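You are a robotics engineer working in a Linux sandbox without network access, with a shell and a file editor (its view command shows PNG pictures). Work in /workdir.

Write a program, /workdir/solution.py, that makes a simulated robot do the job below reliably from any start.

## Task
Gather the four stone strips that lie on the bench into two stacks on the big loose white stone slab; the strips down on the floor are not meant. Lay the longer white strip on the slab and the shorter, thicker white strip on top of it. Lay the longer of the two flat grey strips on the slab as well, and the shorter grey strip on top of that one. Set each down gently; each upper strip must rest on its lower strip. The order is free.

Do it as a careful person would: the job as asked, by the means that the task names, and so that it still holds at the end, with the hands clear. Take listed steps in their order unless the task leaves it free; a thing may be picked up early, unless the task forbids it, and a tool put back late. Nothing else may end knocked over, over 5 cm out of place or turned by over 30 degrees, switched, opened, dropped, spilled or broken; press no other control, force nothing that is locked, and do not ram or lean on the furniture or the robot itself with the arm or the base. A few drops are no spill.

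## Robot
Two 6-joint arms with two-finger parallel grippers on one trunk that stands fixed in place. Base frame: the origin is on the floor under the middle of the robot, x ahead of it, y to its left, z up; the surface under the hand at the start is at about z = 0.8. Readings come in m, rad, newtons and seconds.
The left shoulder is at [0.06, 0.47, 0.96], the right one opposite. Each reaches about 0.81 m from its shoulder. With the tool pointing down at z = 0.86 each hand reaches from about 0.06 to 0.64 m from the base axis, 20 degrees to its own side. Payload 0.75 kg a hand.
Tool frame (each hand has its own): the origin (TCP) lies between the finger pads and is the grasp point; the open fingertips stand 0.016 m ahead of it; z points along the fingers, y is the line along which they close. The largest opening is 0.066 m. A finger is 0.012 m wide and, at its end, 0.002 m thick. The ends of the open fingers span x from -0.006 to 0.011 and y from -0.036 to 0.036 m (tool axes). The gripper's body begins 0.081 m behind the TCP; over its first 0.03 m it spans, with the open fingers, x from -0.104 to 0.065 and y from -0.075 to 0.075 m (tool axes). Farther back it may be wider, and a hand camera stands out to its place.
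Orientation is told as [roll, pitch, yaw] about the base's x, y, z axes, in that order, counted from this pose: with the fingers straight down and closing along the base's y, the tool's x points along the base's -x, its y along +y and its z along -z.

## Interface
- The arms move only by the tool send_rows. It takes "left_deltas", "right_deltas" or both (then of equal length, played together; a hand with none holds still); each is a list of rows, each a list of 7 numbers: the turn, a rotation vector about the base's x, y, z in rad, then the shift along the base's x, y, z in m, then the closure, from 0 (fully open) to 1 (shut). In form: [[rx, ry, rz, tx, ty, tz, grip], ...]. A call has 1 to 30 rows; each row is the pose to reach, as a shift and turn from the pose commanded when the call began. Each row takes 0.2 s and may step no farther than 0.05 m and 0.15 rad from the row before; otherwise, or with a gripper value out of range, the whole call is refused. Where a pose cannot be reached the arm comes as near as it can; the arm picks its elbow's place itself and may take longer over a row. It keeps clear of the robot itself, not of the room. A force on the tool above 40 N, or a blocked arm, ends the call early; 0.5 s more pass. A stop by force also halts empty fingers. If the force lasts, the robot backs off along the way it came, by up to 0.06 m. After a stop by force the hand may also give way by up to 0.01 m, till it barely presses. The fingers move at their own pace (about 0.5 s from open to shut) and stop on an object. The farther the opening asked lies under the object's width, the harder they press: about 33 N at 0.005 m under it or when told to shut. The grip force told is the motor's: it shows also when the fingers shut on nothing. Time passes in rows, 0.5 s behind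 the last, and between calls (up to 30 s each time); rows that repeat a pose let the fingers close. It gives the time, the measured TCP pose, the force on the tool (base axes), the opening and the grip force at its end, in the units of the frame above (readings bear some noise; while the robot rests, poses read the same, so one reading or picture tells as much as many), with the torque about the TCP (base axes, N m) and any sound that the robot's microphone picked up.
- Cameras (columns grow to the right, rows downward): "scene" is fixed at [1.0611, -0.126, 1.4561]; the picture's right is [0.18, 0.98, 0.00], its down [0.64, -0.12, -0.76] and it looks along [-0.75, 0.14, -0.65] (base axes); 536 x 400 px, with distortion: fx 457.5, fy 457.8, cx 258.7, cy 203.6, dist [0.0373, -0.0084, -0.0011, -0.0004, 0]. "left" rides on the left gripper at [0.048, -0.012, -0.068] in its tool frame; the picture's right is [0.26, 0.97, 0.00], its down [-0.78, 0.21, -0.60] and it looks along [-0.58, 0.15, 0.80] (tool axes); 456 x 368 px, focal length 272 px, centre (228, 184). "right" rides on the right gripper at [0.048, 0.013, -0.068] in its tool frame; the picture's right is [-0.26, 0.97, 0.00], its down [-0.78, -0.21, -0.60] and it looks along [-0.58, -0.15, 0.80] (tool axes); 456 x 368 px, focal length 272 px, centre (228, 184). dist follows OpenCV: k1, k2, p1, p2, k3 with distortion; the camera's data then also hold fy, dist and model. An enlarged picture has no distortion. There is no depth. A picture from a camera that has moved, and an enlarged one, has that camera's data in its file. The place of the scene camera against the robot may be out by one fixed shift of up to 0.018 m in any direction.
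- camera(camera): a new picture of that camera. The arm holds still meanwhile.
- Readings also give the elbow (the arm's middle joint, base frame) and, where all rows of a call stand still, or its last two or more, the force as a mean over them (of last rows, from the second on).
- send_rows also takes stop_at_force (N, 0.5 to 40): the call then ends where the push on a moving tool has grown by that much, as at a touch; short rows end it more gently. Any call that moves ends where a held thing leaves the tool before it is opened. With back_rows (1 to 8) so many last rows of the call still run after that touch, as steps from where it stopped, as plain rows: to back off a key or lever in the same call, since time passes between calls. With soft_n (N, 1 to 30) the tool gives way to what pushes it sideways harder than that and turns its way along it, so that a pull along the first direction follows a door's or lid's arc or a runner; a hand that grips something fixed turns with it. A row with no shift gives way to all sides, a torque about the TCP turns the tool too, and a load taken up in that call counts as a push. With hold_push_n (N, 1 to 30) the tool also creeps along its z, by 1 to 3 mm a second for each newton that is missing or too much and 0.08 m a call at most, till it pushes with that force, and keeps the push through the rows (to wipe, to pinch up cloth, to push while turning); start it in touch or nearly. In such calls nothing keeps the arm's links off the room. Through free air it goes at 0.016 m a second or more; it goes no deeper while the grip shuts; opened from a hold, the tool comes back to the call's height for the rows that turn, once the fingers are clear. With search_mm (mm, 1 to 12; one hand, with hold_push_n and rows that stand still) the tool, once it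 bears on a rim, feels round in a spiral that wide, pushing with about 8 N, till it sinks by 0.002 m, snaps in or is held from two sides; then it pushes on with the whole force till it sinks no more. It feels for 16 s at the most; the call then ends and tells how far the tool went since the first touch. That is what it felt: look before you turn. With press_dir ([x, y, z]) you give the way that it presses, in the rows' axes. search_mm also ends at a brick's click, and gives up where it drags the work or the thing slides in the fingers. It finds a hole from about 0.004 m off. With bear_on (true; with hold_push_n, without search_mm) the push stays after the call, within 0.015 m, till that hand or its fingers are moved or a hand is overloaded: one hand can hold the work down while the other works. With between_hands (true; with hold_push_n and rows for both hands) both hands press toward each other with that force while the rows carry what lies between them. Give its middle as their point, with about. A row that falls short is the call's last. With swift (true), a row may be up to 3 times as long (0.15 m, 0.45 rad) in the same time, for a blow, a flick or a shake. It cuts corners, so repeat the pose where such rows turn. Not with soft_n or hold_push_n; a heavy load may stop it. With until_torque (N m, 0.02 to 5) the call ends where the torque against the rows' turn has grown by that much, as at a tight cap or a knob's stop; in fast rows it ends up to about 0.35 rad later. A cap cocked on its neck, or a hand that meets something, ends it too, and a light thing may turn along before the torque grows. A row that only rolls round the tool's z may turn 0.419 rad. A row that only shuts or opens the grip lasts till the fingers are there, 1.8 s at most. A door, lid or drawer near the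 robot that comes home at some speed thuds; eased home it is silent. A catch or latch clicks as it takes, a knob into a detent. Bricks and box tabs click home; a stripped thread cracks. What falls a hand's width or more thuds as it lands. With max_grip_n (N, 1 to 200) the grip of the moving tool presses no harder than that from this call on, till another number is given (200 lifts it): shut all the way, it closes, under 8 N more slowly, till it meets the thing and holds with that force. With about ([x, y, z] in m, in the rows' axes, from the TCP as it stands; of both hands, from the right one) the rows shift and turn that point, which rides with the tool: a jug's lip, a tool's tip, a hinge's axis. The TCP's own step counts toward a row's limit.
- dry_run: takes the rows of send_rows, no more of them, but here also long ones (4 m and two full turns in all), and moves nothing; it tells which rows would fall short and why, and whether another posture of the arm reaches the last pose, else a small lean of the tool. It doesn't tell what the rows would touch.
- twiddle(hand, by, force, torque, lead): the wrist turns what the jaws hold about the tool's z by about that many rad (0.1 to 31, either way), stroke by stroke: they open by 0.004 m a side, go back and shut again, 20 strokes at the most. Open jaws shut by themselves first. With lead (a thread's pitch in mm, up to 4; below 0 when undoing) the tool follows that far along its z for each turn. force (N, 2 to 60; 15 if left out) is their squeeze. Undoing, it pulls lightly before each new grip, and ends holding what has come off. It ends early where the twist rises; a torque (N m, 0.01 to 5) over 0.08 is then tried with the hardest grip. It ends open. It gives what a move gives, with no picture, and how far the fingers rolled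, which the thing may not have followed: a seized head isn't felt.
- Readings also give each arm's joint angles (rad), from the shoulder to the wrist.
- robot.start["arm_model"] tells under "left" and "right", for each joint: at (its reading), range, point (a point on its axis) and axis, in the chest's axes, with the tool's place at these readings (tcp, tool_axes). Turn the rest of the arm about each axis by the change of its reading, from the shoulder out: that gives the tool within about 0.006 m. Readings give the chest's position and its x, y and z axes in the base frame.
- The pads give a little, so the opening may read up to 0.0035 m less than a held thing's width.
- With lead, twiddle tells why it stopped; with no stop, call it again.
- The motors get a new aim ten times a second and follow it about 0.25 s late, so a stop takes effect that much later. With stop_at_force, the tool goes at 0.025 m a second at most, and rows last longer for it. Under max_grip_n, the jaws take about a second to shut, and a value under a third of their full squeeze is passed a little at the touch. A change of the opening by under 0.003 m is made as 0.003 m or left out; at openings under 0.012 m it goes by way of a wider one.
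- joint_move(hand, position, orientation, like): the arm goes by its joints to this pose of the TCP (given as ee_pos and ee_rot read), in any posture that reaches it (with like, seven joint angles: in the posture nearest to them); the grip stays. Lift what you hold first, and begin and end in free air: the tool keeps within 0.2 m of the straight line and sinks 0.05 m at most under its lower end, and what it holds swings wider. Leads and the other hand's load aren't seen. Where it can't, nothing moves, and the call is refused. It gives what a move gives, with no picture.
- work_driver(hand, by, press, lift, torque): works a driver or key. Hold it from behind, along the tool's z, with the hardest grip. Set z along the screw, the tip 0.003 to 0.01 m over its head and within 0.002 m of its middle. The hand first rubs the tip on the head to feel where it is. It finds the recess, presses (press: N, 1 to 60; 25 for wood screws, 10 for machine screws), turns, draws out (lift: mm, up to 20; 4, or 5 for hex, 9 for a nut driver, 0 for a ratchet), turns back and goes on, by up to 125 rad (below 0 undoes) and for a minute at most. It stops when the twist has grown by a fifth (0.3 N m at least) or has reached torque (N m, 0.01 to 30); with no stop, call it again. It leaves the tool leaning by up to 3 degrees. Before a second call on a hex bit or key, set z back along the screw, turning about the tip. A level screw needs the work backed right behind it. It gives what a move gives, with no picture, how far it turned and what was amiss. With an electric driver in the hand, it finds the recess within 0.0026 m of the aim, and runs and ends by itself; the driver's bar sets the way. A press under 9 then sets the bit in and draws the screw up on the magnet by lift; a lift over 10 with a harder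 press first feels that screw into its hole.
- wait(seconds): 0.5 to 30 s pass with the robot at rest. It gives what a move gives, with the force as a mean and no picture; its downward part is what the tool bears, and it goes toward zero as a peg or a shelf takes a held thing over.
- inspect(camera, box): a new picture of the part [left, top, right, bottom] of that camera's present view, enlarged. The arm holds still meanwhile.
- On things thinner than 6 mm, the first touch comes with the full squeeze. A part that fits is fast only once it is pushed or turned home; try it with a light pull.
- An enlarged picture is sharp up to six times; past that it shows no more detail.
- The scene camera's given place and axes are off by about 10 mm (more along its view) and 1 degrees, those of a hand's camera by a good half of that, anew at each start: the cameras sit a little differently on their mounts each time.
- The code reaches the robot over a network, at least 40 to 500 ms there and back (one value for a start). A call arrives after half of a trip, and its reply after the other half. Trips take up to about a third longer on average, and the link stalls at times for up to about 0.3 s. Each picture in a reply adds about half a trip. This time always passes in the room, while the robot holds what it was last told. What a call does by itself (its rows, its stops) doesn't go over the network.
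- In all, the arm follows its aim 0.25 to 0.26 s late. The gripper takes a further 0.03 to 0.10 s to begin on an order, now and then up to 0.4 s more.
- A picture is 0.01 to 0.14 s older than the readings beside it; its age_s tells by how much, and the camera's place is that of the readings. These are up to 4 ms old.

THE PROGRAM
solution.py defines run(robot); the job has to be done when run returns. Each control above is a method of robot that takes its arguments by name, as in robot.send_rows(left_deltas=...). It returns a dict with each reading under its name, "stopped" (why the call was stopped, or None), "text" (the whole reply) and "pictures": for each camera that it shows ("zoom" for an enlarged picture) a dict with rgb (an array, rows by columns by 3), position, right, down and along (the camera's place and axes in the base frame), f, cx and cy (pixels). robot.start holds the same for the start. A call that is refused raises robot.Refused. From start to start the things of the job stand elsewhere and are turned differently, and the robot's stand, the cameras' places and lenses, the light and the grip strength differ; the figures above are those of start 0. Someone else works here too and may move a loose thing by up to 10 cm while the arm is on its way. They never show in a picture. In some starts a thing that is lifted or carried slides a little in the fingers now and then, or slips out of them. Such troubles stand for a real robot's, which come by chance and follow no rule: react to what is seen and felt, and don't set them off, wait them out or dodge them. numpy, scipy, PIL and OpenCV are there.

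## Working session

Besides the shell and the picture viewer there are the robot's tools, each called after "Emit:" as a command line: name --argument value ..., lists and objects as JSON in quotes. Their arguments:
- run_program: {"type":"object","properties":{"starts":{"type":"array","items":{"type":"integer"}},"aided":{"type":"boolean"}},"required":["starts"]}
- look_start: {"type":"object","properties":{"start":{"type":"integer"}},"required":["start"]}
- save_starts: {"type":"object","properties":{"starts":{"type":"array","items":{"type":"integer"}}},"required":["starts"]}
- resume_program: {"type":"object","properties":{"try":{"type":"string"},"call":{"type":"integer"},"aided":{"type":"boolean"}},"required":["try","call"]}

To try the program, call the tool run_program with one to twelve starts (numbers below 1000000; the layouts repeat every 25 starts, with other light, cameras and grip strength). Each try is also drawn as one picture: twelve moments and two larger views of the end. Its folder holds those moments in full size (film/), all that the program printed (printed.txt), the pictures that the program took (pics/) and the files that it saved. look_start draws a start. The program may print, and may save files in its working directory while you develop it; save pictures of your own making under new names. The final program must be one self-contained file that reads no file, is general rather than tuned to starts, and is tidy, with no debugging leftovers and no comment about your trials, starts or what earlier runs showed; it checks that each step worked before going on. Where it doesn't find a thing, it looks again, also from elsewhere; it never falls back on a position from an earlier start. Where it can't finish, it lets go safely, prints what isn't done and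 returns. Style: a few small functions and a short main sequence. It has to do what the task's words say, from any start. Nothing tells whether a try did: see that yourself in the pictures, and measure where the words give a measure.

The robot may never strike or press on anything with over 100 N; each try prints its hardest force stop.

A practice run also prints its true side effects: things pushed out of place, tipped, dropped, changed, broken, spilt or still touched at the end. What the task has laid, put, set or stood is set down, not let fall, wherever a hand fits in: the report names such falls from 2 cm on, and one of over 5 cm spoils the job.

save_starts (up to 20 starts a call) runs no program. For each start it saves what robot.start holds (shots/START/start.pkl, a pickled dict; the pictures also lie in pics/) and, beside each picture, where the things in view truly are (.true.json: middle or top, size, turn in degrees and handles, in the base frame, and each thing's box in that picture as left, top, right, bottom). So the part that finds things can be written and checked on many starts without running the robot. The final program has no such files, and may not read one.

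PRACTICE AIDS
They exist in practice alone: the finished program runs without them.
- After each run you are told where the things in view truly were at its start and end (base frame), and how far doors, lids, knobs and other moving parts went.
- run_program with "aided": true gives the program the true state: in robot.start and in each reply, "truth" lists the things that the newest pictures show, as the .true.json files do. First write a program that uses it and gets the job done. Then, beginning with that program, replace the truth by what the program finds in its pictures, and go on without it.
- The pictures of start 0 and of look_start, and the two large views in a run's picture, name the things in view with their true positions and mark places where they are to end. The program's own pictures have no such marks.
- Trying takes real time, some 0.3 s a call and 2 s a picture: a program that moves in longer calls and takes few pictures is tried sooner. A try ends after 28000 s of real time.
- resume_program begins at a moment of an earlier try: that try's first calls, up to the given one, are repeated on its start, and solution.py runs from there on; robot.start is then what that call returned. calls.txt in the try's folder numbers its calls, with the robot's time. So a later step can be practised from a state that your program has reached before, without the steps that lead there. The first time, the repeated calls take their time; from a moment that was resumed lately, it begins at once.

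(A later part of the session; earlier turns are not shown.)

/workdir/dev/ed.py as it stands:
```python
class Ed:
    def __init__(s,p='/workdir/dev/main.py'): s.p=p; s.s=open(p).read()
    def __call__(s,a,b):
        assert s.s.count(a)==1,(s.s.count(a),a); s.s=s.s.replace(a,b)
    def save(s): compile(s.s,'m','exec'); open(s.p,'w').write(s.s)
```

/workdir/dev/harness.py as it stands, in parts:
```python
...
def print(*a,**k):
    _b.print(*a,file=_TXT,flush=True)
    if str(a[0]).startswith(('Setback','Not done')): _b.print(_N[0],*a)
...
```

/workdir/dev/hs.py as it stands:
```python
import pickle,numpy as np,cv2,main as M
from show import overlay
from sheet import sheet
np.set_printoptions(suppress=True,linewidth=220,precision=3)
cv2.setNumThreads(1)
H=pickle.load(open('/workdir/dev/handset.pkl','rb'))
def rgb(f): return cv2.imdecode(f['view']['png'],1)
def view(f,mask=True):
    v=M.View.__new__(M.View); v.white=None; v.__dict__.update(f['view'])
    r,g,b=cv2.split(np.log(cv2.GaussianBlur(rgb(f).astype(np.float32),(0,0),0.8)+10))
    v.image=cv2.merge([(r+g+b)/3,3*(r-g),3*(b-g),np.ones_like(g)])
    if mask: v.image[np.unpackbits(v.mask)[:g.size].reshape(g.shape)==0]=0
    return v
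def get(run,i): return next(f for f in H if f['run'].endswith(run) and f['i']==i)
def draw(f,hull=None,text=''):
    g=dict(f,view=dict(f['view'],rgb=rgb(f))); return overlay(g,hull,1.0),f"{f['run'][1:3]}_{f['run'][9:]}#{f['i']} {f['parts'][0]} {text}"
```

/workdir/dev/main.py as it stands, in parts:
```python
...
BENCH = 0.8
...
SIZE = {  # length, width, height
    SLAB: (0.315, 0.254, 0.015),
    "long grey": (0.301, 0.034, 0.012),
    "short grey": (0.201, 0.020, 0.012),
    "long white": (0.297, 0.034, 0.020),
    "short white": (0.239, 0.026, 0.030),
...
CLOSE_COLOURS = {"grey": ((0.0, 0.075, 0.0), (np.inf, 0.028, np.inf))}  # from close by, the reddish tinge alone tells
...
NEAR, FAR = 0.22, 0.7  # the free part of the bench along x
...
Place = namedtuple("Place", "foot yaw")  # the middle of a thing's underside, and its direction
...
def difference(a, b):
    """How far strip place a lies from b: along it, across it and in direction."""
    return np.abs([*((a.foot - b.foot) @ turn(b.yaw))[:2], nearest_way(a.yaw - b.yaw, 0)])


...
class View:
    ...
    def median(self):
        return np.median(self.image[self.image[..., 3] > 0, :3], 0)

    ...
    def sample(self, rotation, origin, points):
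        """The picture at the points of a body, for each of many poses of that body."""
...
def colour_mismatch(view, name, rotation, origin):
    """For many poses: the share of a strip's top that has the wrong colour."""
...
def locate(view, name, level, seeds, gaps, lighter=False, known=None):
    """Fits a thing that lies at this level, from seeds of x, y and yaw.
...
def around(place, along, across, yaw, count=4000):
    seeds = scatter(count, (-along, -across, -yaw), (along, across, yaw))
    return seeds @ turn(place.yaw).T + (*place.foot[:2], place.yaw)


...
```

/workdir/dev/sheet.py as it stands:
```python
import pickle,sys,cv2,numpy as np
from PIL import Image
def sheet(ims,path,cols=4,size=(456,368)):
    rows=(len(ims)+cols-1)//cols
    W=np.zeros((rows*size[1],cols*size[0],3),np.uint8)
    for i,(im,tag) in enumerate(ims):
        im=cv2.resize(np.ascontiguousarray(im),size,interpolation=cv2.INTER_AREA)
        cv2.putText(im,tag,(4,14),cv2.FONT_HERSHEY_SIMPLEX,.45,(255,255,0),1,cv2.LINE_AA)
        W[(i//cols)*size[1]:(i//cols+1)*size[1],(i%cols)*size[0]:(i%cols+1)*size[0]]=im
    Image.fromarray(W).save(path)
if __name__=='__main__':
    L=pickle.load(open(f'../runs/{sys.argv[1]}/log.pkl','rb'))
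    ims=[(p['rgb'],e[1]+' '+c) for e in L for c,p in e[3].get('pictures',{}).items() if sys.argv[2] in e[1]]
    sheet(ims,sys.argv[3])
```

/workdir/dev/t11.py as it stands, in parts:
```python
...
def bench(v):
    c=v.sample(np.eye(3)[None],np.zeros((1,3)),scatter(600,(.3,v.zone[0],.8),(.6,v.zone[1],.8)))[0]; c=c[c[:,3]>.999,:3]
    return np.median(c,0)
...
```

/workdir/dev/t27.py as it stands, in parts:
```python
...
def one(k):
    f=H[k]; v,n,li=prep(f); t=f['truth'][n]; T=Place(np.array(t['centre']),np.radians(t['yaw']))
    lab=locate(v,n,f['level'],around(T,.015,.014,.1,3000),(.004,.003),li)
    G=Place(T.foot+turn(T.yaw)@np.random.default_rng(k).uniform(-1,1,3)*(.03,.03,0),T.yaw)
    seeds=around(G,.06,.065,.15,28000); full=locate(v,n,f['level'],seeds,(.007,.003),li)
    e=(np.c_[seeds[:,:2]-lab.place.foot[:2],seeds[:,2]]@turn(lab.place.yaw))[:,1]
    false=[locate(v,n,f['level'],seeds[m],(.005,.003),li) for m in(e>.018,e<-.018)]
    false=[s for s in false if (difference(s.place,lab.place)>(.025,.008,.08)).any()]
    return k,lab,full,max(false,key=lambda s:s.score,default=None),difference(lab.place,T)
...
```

View /tmp/a.png

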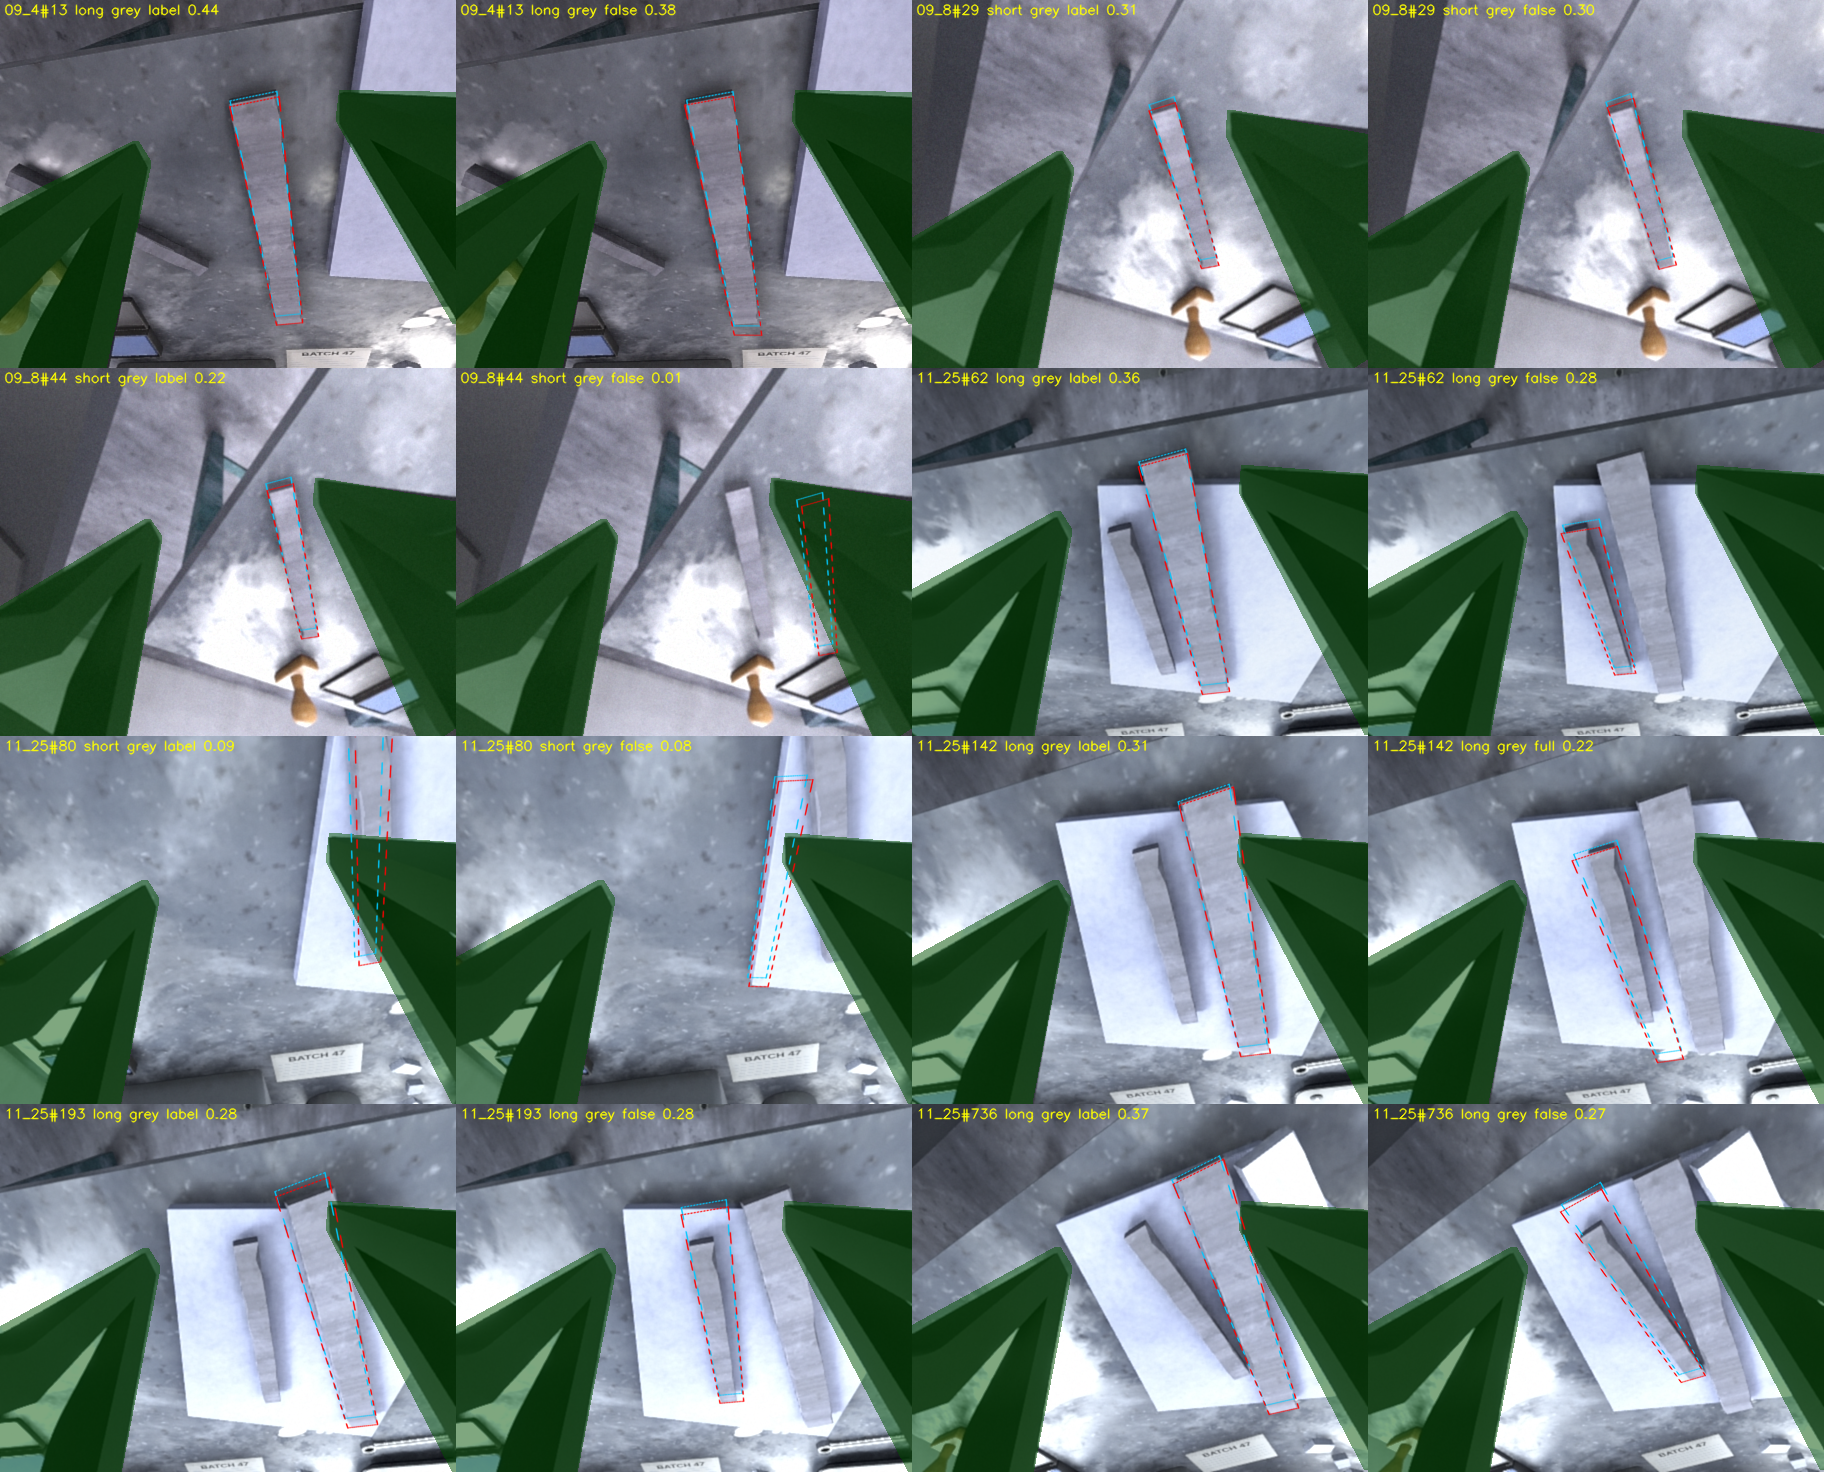

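```bash
cd /workdir/dev; cp main.py main_v9a.py; cat > e13.py <<'E'
from ed import Ed
rep=Ed()
rep('''    def median(self):
        return np.median(self.image[self.image[..., 3] > 0, :3], 0)
''','''    def median(self):
        """The usual colour of the bench."""
        rows, columns = np.nonzero(self.image[::4, ::4, 3])
        rays = np.linalg.solve(self.matrix, [4 * columns, 4 * rows, np.ones_like(rows)])
        ahead = self.eye[0] + rays[0] / np.minimum(rays[2], -0.001) * (BENCH - self.eye[2])
        on_bench = np.abs(ahead - (NEAR + FAR) / 2 - 0.03) < (FAR - NEAR) / 2
        return np.median(self.image[4 * rows[on_bench], 4 * columns[on_bench], :3], 0)
''')
a=rep.s.index("def colour_mismatch("); b=rep.s.index("def locate(")
rep.s=rep.s[:a]+'''def colour_mismatch(view, name, rotation, origin, gap):
    """For many poses: the share of a strip's top, along both its sides, that has the wrong colour."""
    if name.split()[-1] not in view.colours:
        return 0.0
    (length, width, height), (colour, spread) = SIZE[name], view.colours[name.split()[-1]]
    lines = product((-1, 1), np.linspace(-0.46, 0.46, 18))
    points = np.array([(along * length, side * (width / 2 - gap - 0.003), height) for side, along in lines])
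    top = view.sample(rotation, origin, points.reshape(-1, 3, 3)).mean(2)
    off = np.linalg.norm((top[..., :3] - view.white - colour) / spread, axis=2)
    return np.where(top[..., 3] > 0.999, np.clip(off - 1, 0, 1), 0.15).mean(1)


'''+rep.s[b:]
rep("colour_mismatch(view, name, rotation, origin) - 0.004","colour_mismatch(view, name, rotation, origin, gap) - 0.004")
rep.save()
E
python3 e13.py; sed -i 's/false=\[s for s in false if (difference(s.place,lab.place)>(.025,.008,.08)).any()\]/false=[s for s in false if (difference(s.place,lab.place)>(.025,.012,.08)).any()]/' t27.py; export OMP_NUM_THREADS=1 OPENBLAS_NUM_THREADS=1; time python3 t27.py grey
```

```text
009_start8 13 long grey 0.8 lab 0.40 full 0.40 margin 0.10 [0.004 0.011 0.048] 
010_start12 43 short grey 0.8 lab 0.47 full 0.47 margin 0.06 [0.005 0.001 0.001] 
011_start25 80 short grey 0.815 lab 0.09 full 0.09 margin 0.02 [0.016 0.003 0.021] 
019_start160 13 long grey 0.8 lab 0.41 full 0.41 margin 0.10 [0.001 0.009 0.012] 
023_start182 25 long grey 0.8 lab 0.49 full 0.49 margin 0.07 [0.006 0.008 0.049] 
023_start184 217 long grey 0.815 lab 0.29 full 0.29 margin 0.04 [0.    0.001 0.013] 
023_start186 173 long grey 0.815 lab 0.27 full 0.26 margin -0.02 [0.013 0.007 0.003] BAD
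023_start186 175 short grey 0.815 lab 0.13 full 0.16 margin -0.03 [0.001 0.014 0.125] BAD
174 margins [-0.029  0.053  0.251  0.497] scores [0.093 0.277 0.344 0.442] false [-0.011  0.193  0.314  0.416]
real	1m17.111s
user	2m28.637s
sys	0m1.415s
```

View /tmp/a.png

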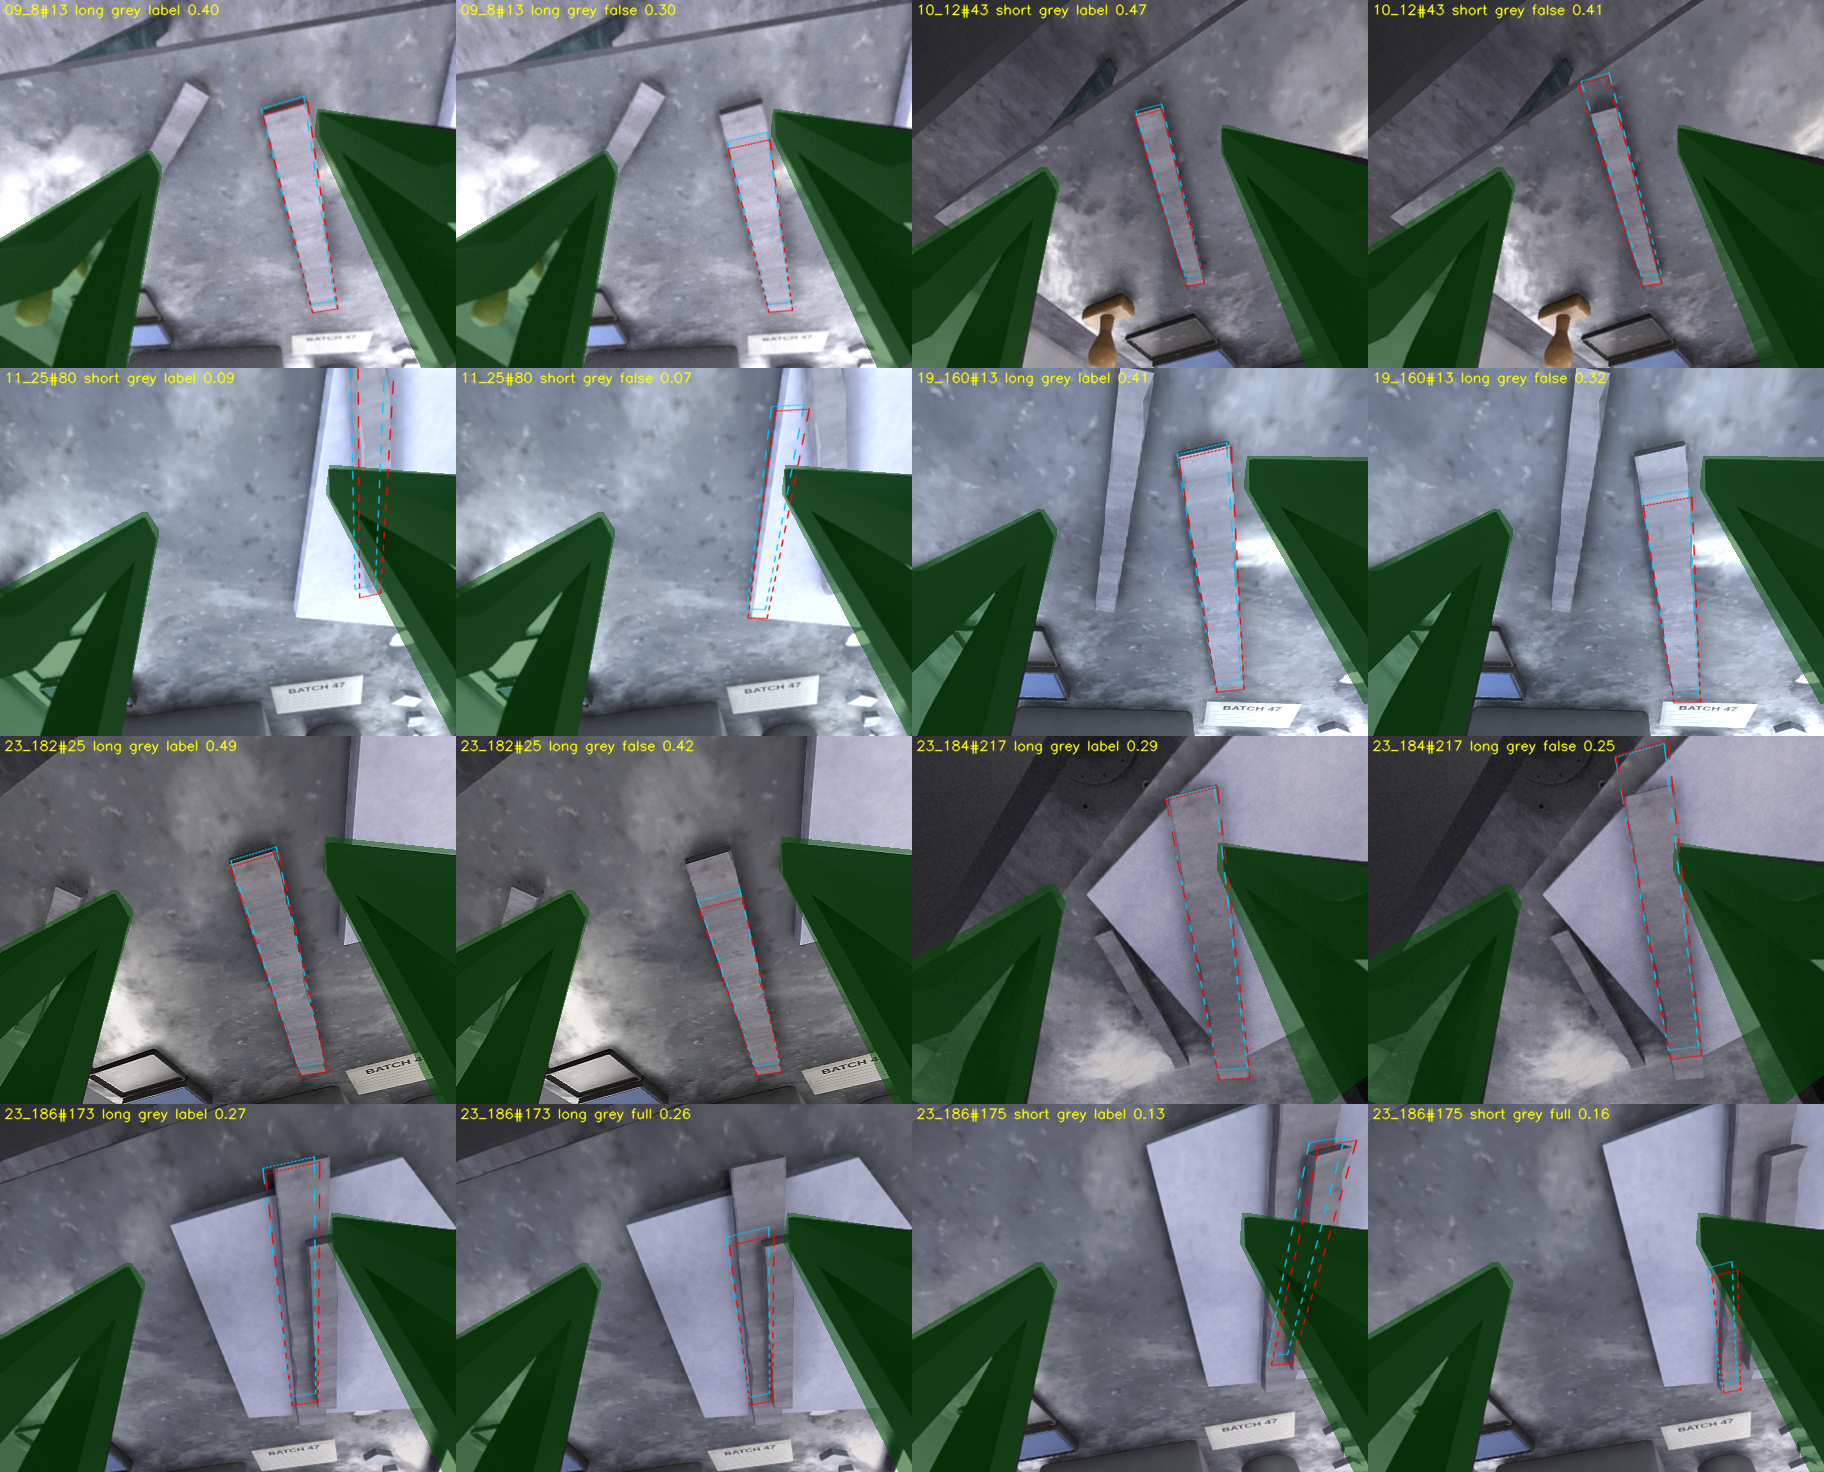

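```bash
cd /workdir/dev; export OMP_NUM_THREADS=1 OPENBLAS_NUM_THREADS=1; python3 t27.py white; cat > t28.py <<'E'
# hover views, fitted anew
from hs import *
from main import *
from multiprocessing import Pool
def one(k):
    f=H[k]; v=view(f); v.white,v.colours=v.median()+(.57,0,0),CLOSE_COLOURS; n=f['parts'][0]; t=f['truth'][n]; T=Place(np.array(t['centre']),np.radians(t['yaw']))
    lo,hi,_=f['seeds']; c=(lo+hi)/2; known=Place(*f['a'][1]) if len(f['a'])>1 else None
    s=locate(v,n,f['level'],around(Place(np.append(c[:2],.8),c[2]),0,.018,.15),(.005,.002),'white' in n or f['level']<.81,known)
    return k,s,difference(s.place,T),difference(s.place,Place(*f['place']))
if __name__=='__main__':
    K=[k for k,f in enumerate(H) if f['kind']=='hover' and 'grey' in f['parts'][0] and len(f['a'])>1]
    with Pool(2) as p: R=p.map(one,K,2)
    for k,s,e,d in R:
        f=H[k]
        if d[1]>.002 or d[2]>.02 or s.score<.3*s.share or e[1]>.012: print(f['run'],f['i'],f['parts'][0],f"old {f['score']:.2f} new {s.score:.2f}/{s.share:.2f}",e,d)
    print(len(R),np.percentile([r[1].score/r[1].share for r in R],(0,5,10,50)))
E
python3 t28.py; cat t15.py; cat t17.py
```

```text
009_start3 14 long grey old 0.05 new 0.14/0.52 [0.056 0.001 0.019] [0.004 0.036 0.   ]
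009_start8 30 short grey old 0.10 new 0.14/0.45 [0.029 0.001 0.038] [0.004 0.023 0.009]
009_start8 45 short grey old 0.20 new 0.20/0.66 [0.008 0.001 0.096] [0.004 0.    0.061]
010_start11 14 long grey old 0.18 new 0.14/0.51 [0.081 0.002 0.007] [0.01  0.    0.007]
010_start15 14 long grey old 0.04 new 0.12/0.57 [0.057 0.002 0.012] [0.003 0.043 0.012]
010_start18 14 long grey old 0.09 new -0.07/0.58 [0.079 0.006 0.01 ] [0.01  0.001 0.035]
011_start25 30 long grey old 0.11 new 0.18/0.58 [0.016 0.002 0.026] [0.003 0.029 0.006]
011_start25 65 short grey old 0.26 new 0.23/0.63 [0.006 0.    0.038] [0.004 0.015 0.006]
011_start25 81 short grey old 0.12 new -0.17/0.59 [0.01  0.055 0.217] [0.006 0.001 0.011]
011_start25 128 short grey old 0.23 new 0.22/0.63 [0.001 0.001 0.05 ] [0.005 0.016 0.002]
011_start25 145 short grey old 0.23 new 0.21/0.67 [0.013 0.001 0.084] [0.006 0.015 0.025]
011_start25 459 long grey old 0.06 new -0.10/0.30 [0.263 0.38  0.991] [0.016 0.057 0.204]
011_start27 14 long grey old 0.32 new 0.30/0.63 [0.068 0.457 0.119] [0. 0. 0.]
011_start30 30 long grey old 0.21 new 0.18/0.62 [0.005 0.    0.044] [0.002 0.    0.   ]
022_start150 54 short grey old -0.03 new -0.12/0.17 [0.023 0.066 0.002] [0.013 0.019 0.122]
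022_start157 54 short grey old 0.24 new 0.23/0.67 [0.015 0.003 0.093] [0.004 0.001 0.036]
022_start164 54 short grey old 0.10 new 0.09/0.53 [0.081 0.002 0.081] [0.008 0.001 0.031]
022_start166 54 short grey old 0.21 new 0.19/0.71 [0.006 0.001 0.092] [0.001 0.    0.003]
023_start175 54 long grey old 0.11 new -0.18/0.60 [0.004 0.046 0.204] [0.003 0.001 0.   ]
023_start176 108 short grey old 0.22 new 0.21/0.64 [0.005 0.002 0.038] [0.009 0.016 0.014]
023_start176 303 short grey old 0.23 new 0.22/0.64 [0.    0.004 0.031] [0.002 0.016 0.01 ]
023_start176 331 short grey old 0.23 new 0.22/0.64 [0.    0.002 0.045] [0.006 0.016 0.02 ]
023_start177 26 long grey old 0.13 new -0.06/0.59 [0.077 0.008 0.005] [0.007 0.    0.007]
023_start178 137 short grey old 0.12 new 0.07/0.50 [0.08  0.    0.004] [0.007 0.015 0.101]
023_start179 26 long grey old 0.07 new 0.18/0.63 [0.021 0.004 0.02 ] [0.014 0.049 0.038]
023_start179 134 long grey old 0.18 new 0.15/0.62 [0.008 0.003 0.045] [0.003 0.    0.003]
023_start179 192 short grey old 0.25 new 0.28/0.69 [0.002 0.005 0.041] [0.002 0.017 0.03 ]
023_start180 54 long grey old 0.19 new 0.16/0.60 [0.007 0.001 0.042] [0.002 0.    0.003]
023_start181 54 long grey old 0.19 new 0.15/0.57 [0.003 0.001 0.04 ] [0.    0.    0.002]
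023_start182 82 short grey old 0.08 new 0.17/0.64 [0.055 0.011 0.087] [0.009 0.024 0.019]
023_start183 82 short grey old 0.21 new 0.19/0.65 [0.004 0.001 0.065] [0.002 0.    0.002]
023_start183 110 short grey old 0.21 new 0.19/0.67 [0.006 0.002 0.029] [0.001 0.    0.001]
023_start184 108 short grey old 0.02 new -0.09/0.18 [0.022 0.123 0.094] [0.017 0.016 0.01 ]
023_start184 191 long grey old 0.16 new 0.10/0.43 [0.018 0.004 0.016] [0.002 0.036 0.033]
023_start184 218 long grey old 0.15 new -0.02/0.59 [0.011 0.051 0.067] [0.008 0.019 0.094]
023_start185 82 short grey old 0.20 new 0.17/0.63 [0.004 0.001 0.012] [0.    0.    0.006]
023_start186 138 short grey old 0.16 new 0.07/0.64 [0.004 0.012 0.005] [0.01  0.007 0.013]
023_start186 176 short grey old 0.14 new -0.19/0.59 [0.039 0.108 0.021] [0.013 0.    0.016]
157 [-0.701 -0.046  0.262  0.383]
import pickle,numpy as np
np.set_printoptions(suppress=True,linewidth=220,precision=3)
D=pickle.load(open('t14.pkl','rb')); print('no slab',[k for k,d in D.items() if d is None]); D={k:d for k,d in D.items() if d}
for n in ['long white','short white','long grey','short grey']:
    bad=[(k,round(float(d[n]['score']),2),d[n]['d']) for k,d in D.items() if not (d[n]['d']<(.03,.025,.12)).all()]
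    good={k:d[n] for k,d in D.items() if (d[n]['d']<(.03,.025,.12)).all()}
    print(n,'bad',bad); print('  lowest true',[(k,round(float(g['score']),2),round(float(g['share']),2)) for k,g in sorted(good.items(),key=lambda x:x[1]['score'])[:8]])
    print('  highest false',[(k,round(float(g['false']),2),g['fplace'][0][:2].round(2).tolist()) for k,g in sorted(good.items(),key=lambda x:-x[1]['false'])[:8]])
# search views: every strip searched for with the hands' cameras
from offline import *
from main import *
import main as M,sys
from sheet import sheet
from show import overlay
from multiprocessing import Pool
cv2.setNumThreads(1)
vi=View.__init__
def init(s,p,*a,**k): vi(s,p,*a,**k); s.rgb=p['rgb']
View.__init__=init
def one(k):
    R=Tape(k); J=Job(R); J.clear_hands(); rec=[]; loc=M.locate; srch=J.search
    def l(view,name,*a,**kw):
        r=loc(view,name,*a,**kw); rec.append((name,r,view,np.packbits(view.image[...,3]>0))); return r
    M.locate=l; J.search=lambda names:None; txt=k+'\n'; ims=[]
    order=[SLAB,'long white','short white','long grey','short grey']
    def report(tag,nv):
        nonlocal txt
        views=[x[2] for x in rec if x[0]=='long white']
        for n in order:
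            if not any(x[0]==n for x in rec): continue
            _,r,v,m=max((x for x in rec if x[0]==n),key=lambda x:x[1].score); t=R.truth[n]
            d=difference(r.place,Place(np.append(t['centre'][:2],.8),np.radians(t['yaw'])))
            f=max((loc(w,n,BENCH,anywhere(w.zone),(.007,.003)) for w in views),key=lambda r:r.score) if n!=SLAB else r
            txt+=f"   {tag} {n:12s} {r.score:.2f}/{r.share:.2f} {d} {'BAD' if (d>(.05,.045,.15)).any() else '   '} false {f.score:.2f} {f.place.foot[:2]}\n"
            if (d>(.05,.045,.15)).any() or r.score<.3: ims.append((overlay(dict(view=dict(v.__dict__,mask=m),hull=r.hull,parts=[n])),f'{k[9:]} {tag} {n} {r.score:.2f}'))
        rec.clear()
    try:
        J.survey(); report('scene ',3); J.places={}; srch(order); report('search',8)
    finally: M.locate=loc
    return txt,ims
if __name__=='__main__':
    with Pool(2) as p: out=p.map(one,[k for k in REAL if k.startswith('017')],1)
    print(''.join(t for t,_ in out)); sheet([i for _,m in out for i in m][:24],'/tmp/a.png',4)multiprocessing.pool.RemoteTraceback: 
"""
Traceback (most recent call last):
  File "/workdir/dev/t27.py", line 15, in one
    false=[locate(v,n,f['level'],seeds[m],(.005,.003),li) for m in(e>.018,e<-.018)]
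           ~~~~~~^^^^^^^^^^^^^^^^^^^^^^^^^^^^^^^^^^^^^^^^
  File "/workdir/dev/main.py", line 279, in locate
    x, score = climb(rate, x, stride)
               ~~~~~^^^^^^^^^^^^^^^^^
  File "/workdir/dev/main.py", line 132, in climb
    rates = np.concatenate([rate(part) for part in np.array_split(seeds, len(seeds) // 1000 + 1)])
                            ~~~~^^^^^^
  File "/workdir/dev/main.py", line 268, in rate
    match, _ = edge_match(view, name, rotation, origin, gap, shade)
               ~~~~~~~~~~^^^^^^^^^^^^^^^^^^^^^^^^^^^^^^^^^^^^^^^^^^
  File "/workdir/dev/main.py", line 217, in edge_match
    inside, step, seen = edge_colours(view, name, rotation, origin, gap)
                         ~~~~~~~~~~~~^^^^^^^^^^^^^^^^^^^^^^^^^^^^^^^^^^^
  File "/workdir/dev/main.py", line 206, in edge_colours
    sides = view.sample(rotation, origin, probes(name, gap)[0])
  File "/workdir/dev/main.py", line 183, in sample
    values = cv2.remap(self.image, u[0::3] / depth, u[1::3] / depth, cv2.INTER_LINEAR)
cv2.error: OpenCV(4.12.0) /io/opencv/modules/imgproc/src/imgwarp.cpp:1703: error: (-215:Assertion failed) !_map1.empty() in function 'remap'

"""

The above exception was the direct cause of the following exception:

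Traceback (most recent call last):
  File "/workdir/dev/t27.py", line 20, in <module>
    with Pool(2) as p: R=p.map(one,K,2)
                         ~~~~~^^^^^^^^^
cv2.error: OpenCV(4.12.0) /io/opencv/modules/imgproc/src/imgwarp.cpp:1703: error: (-215:Assertion failed) !_map1.empty() in function 'remap'
```

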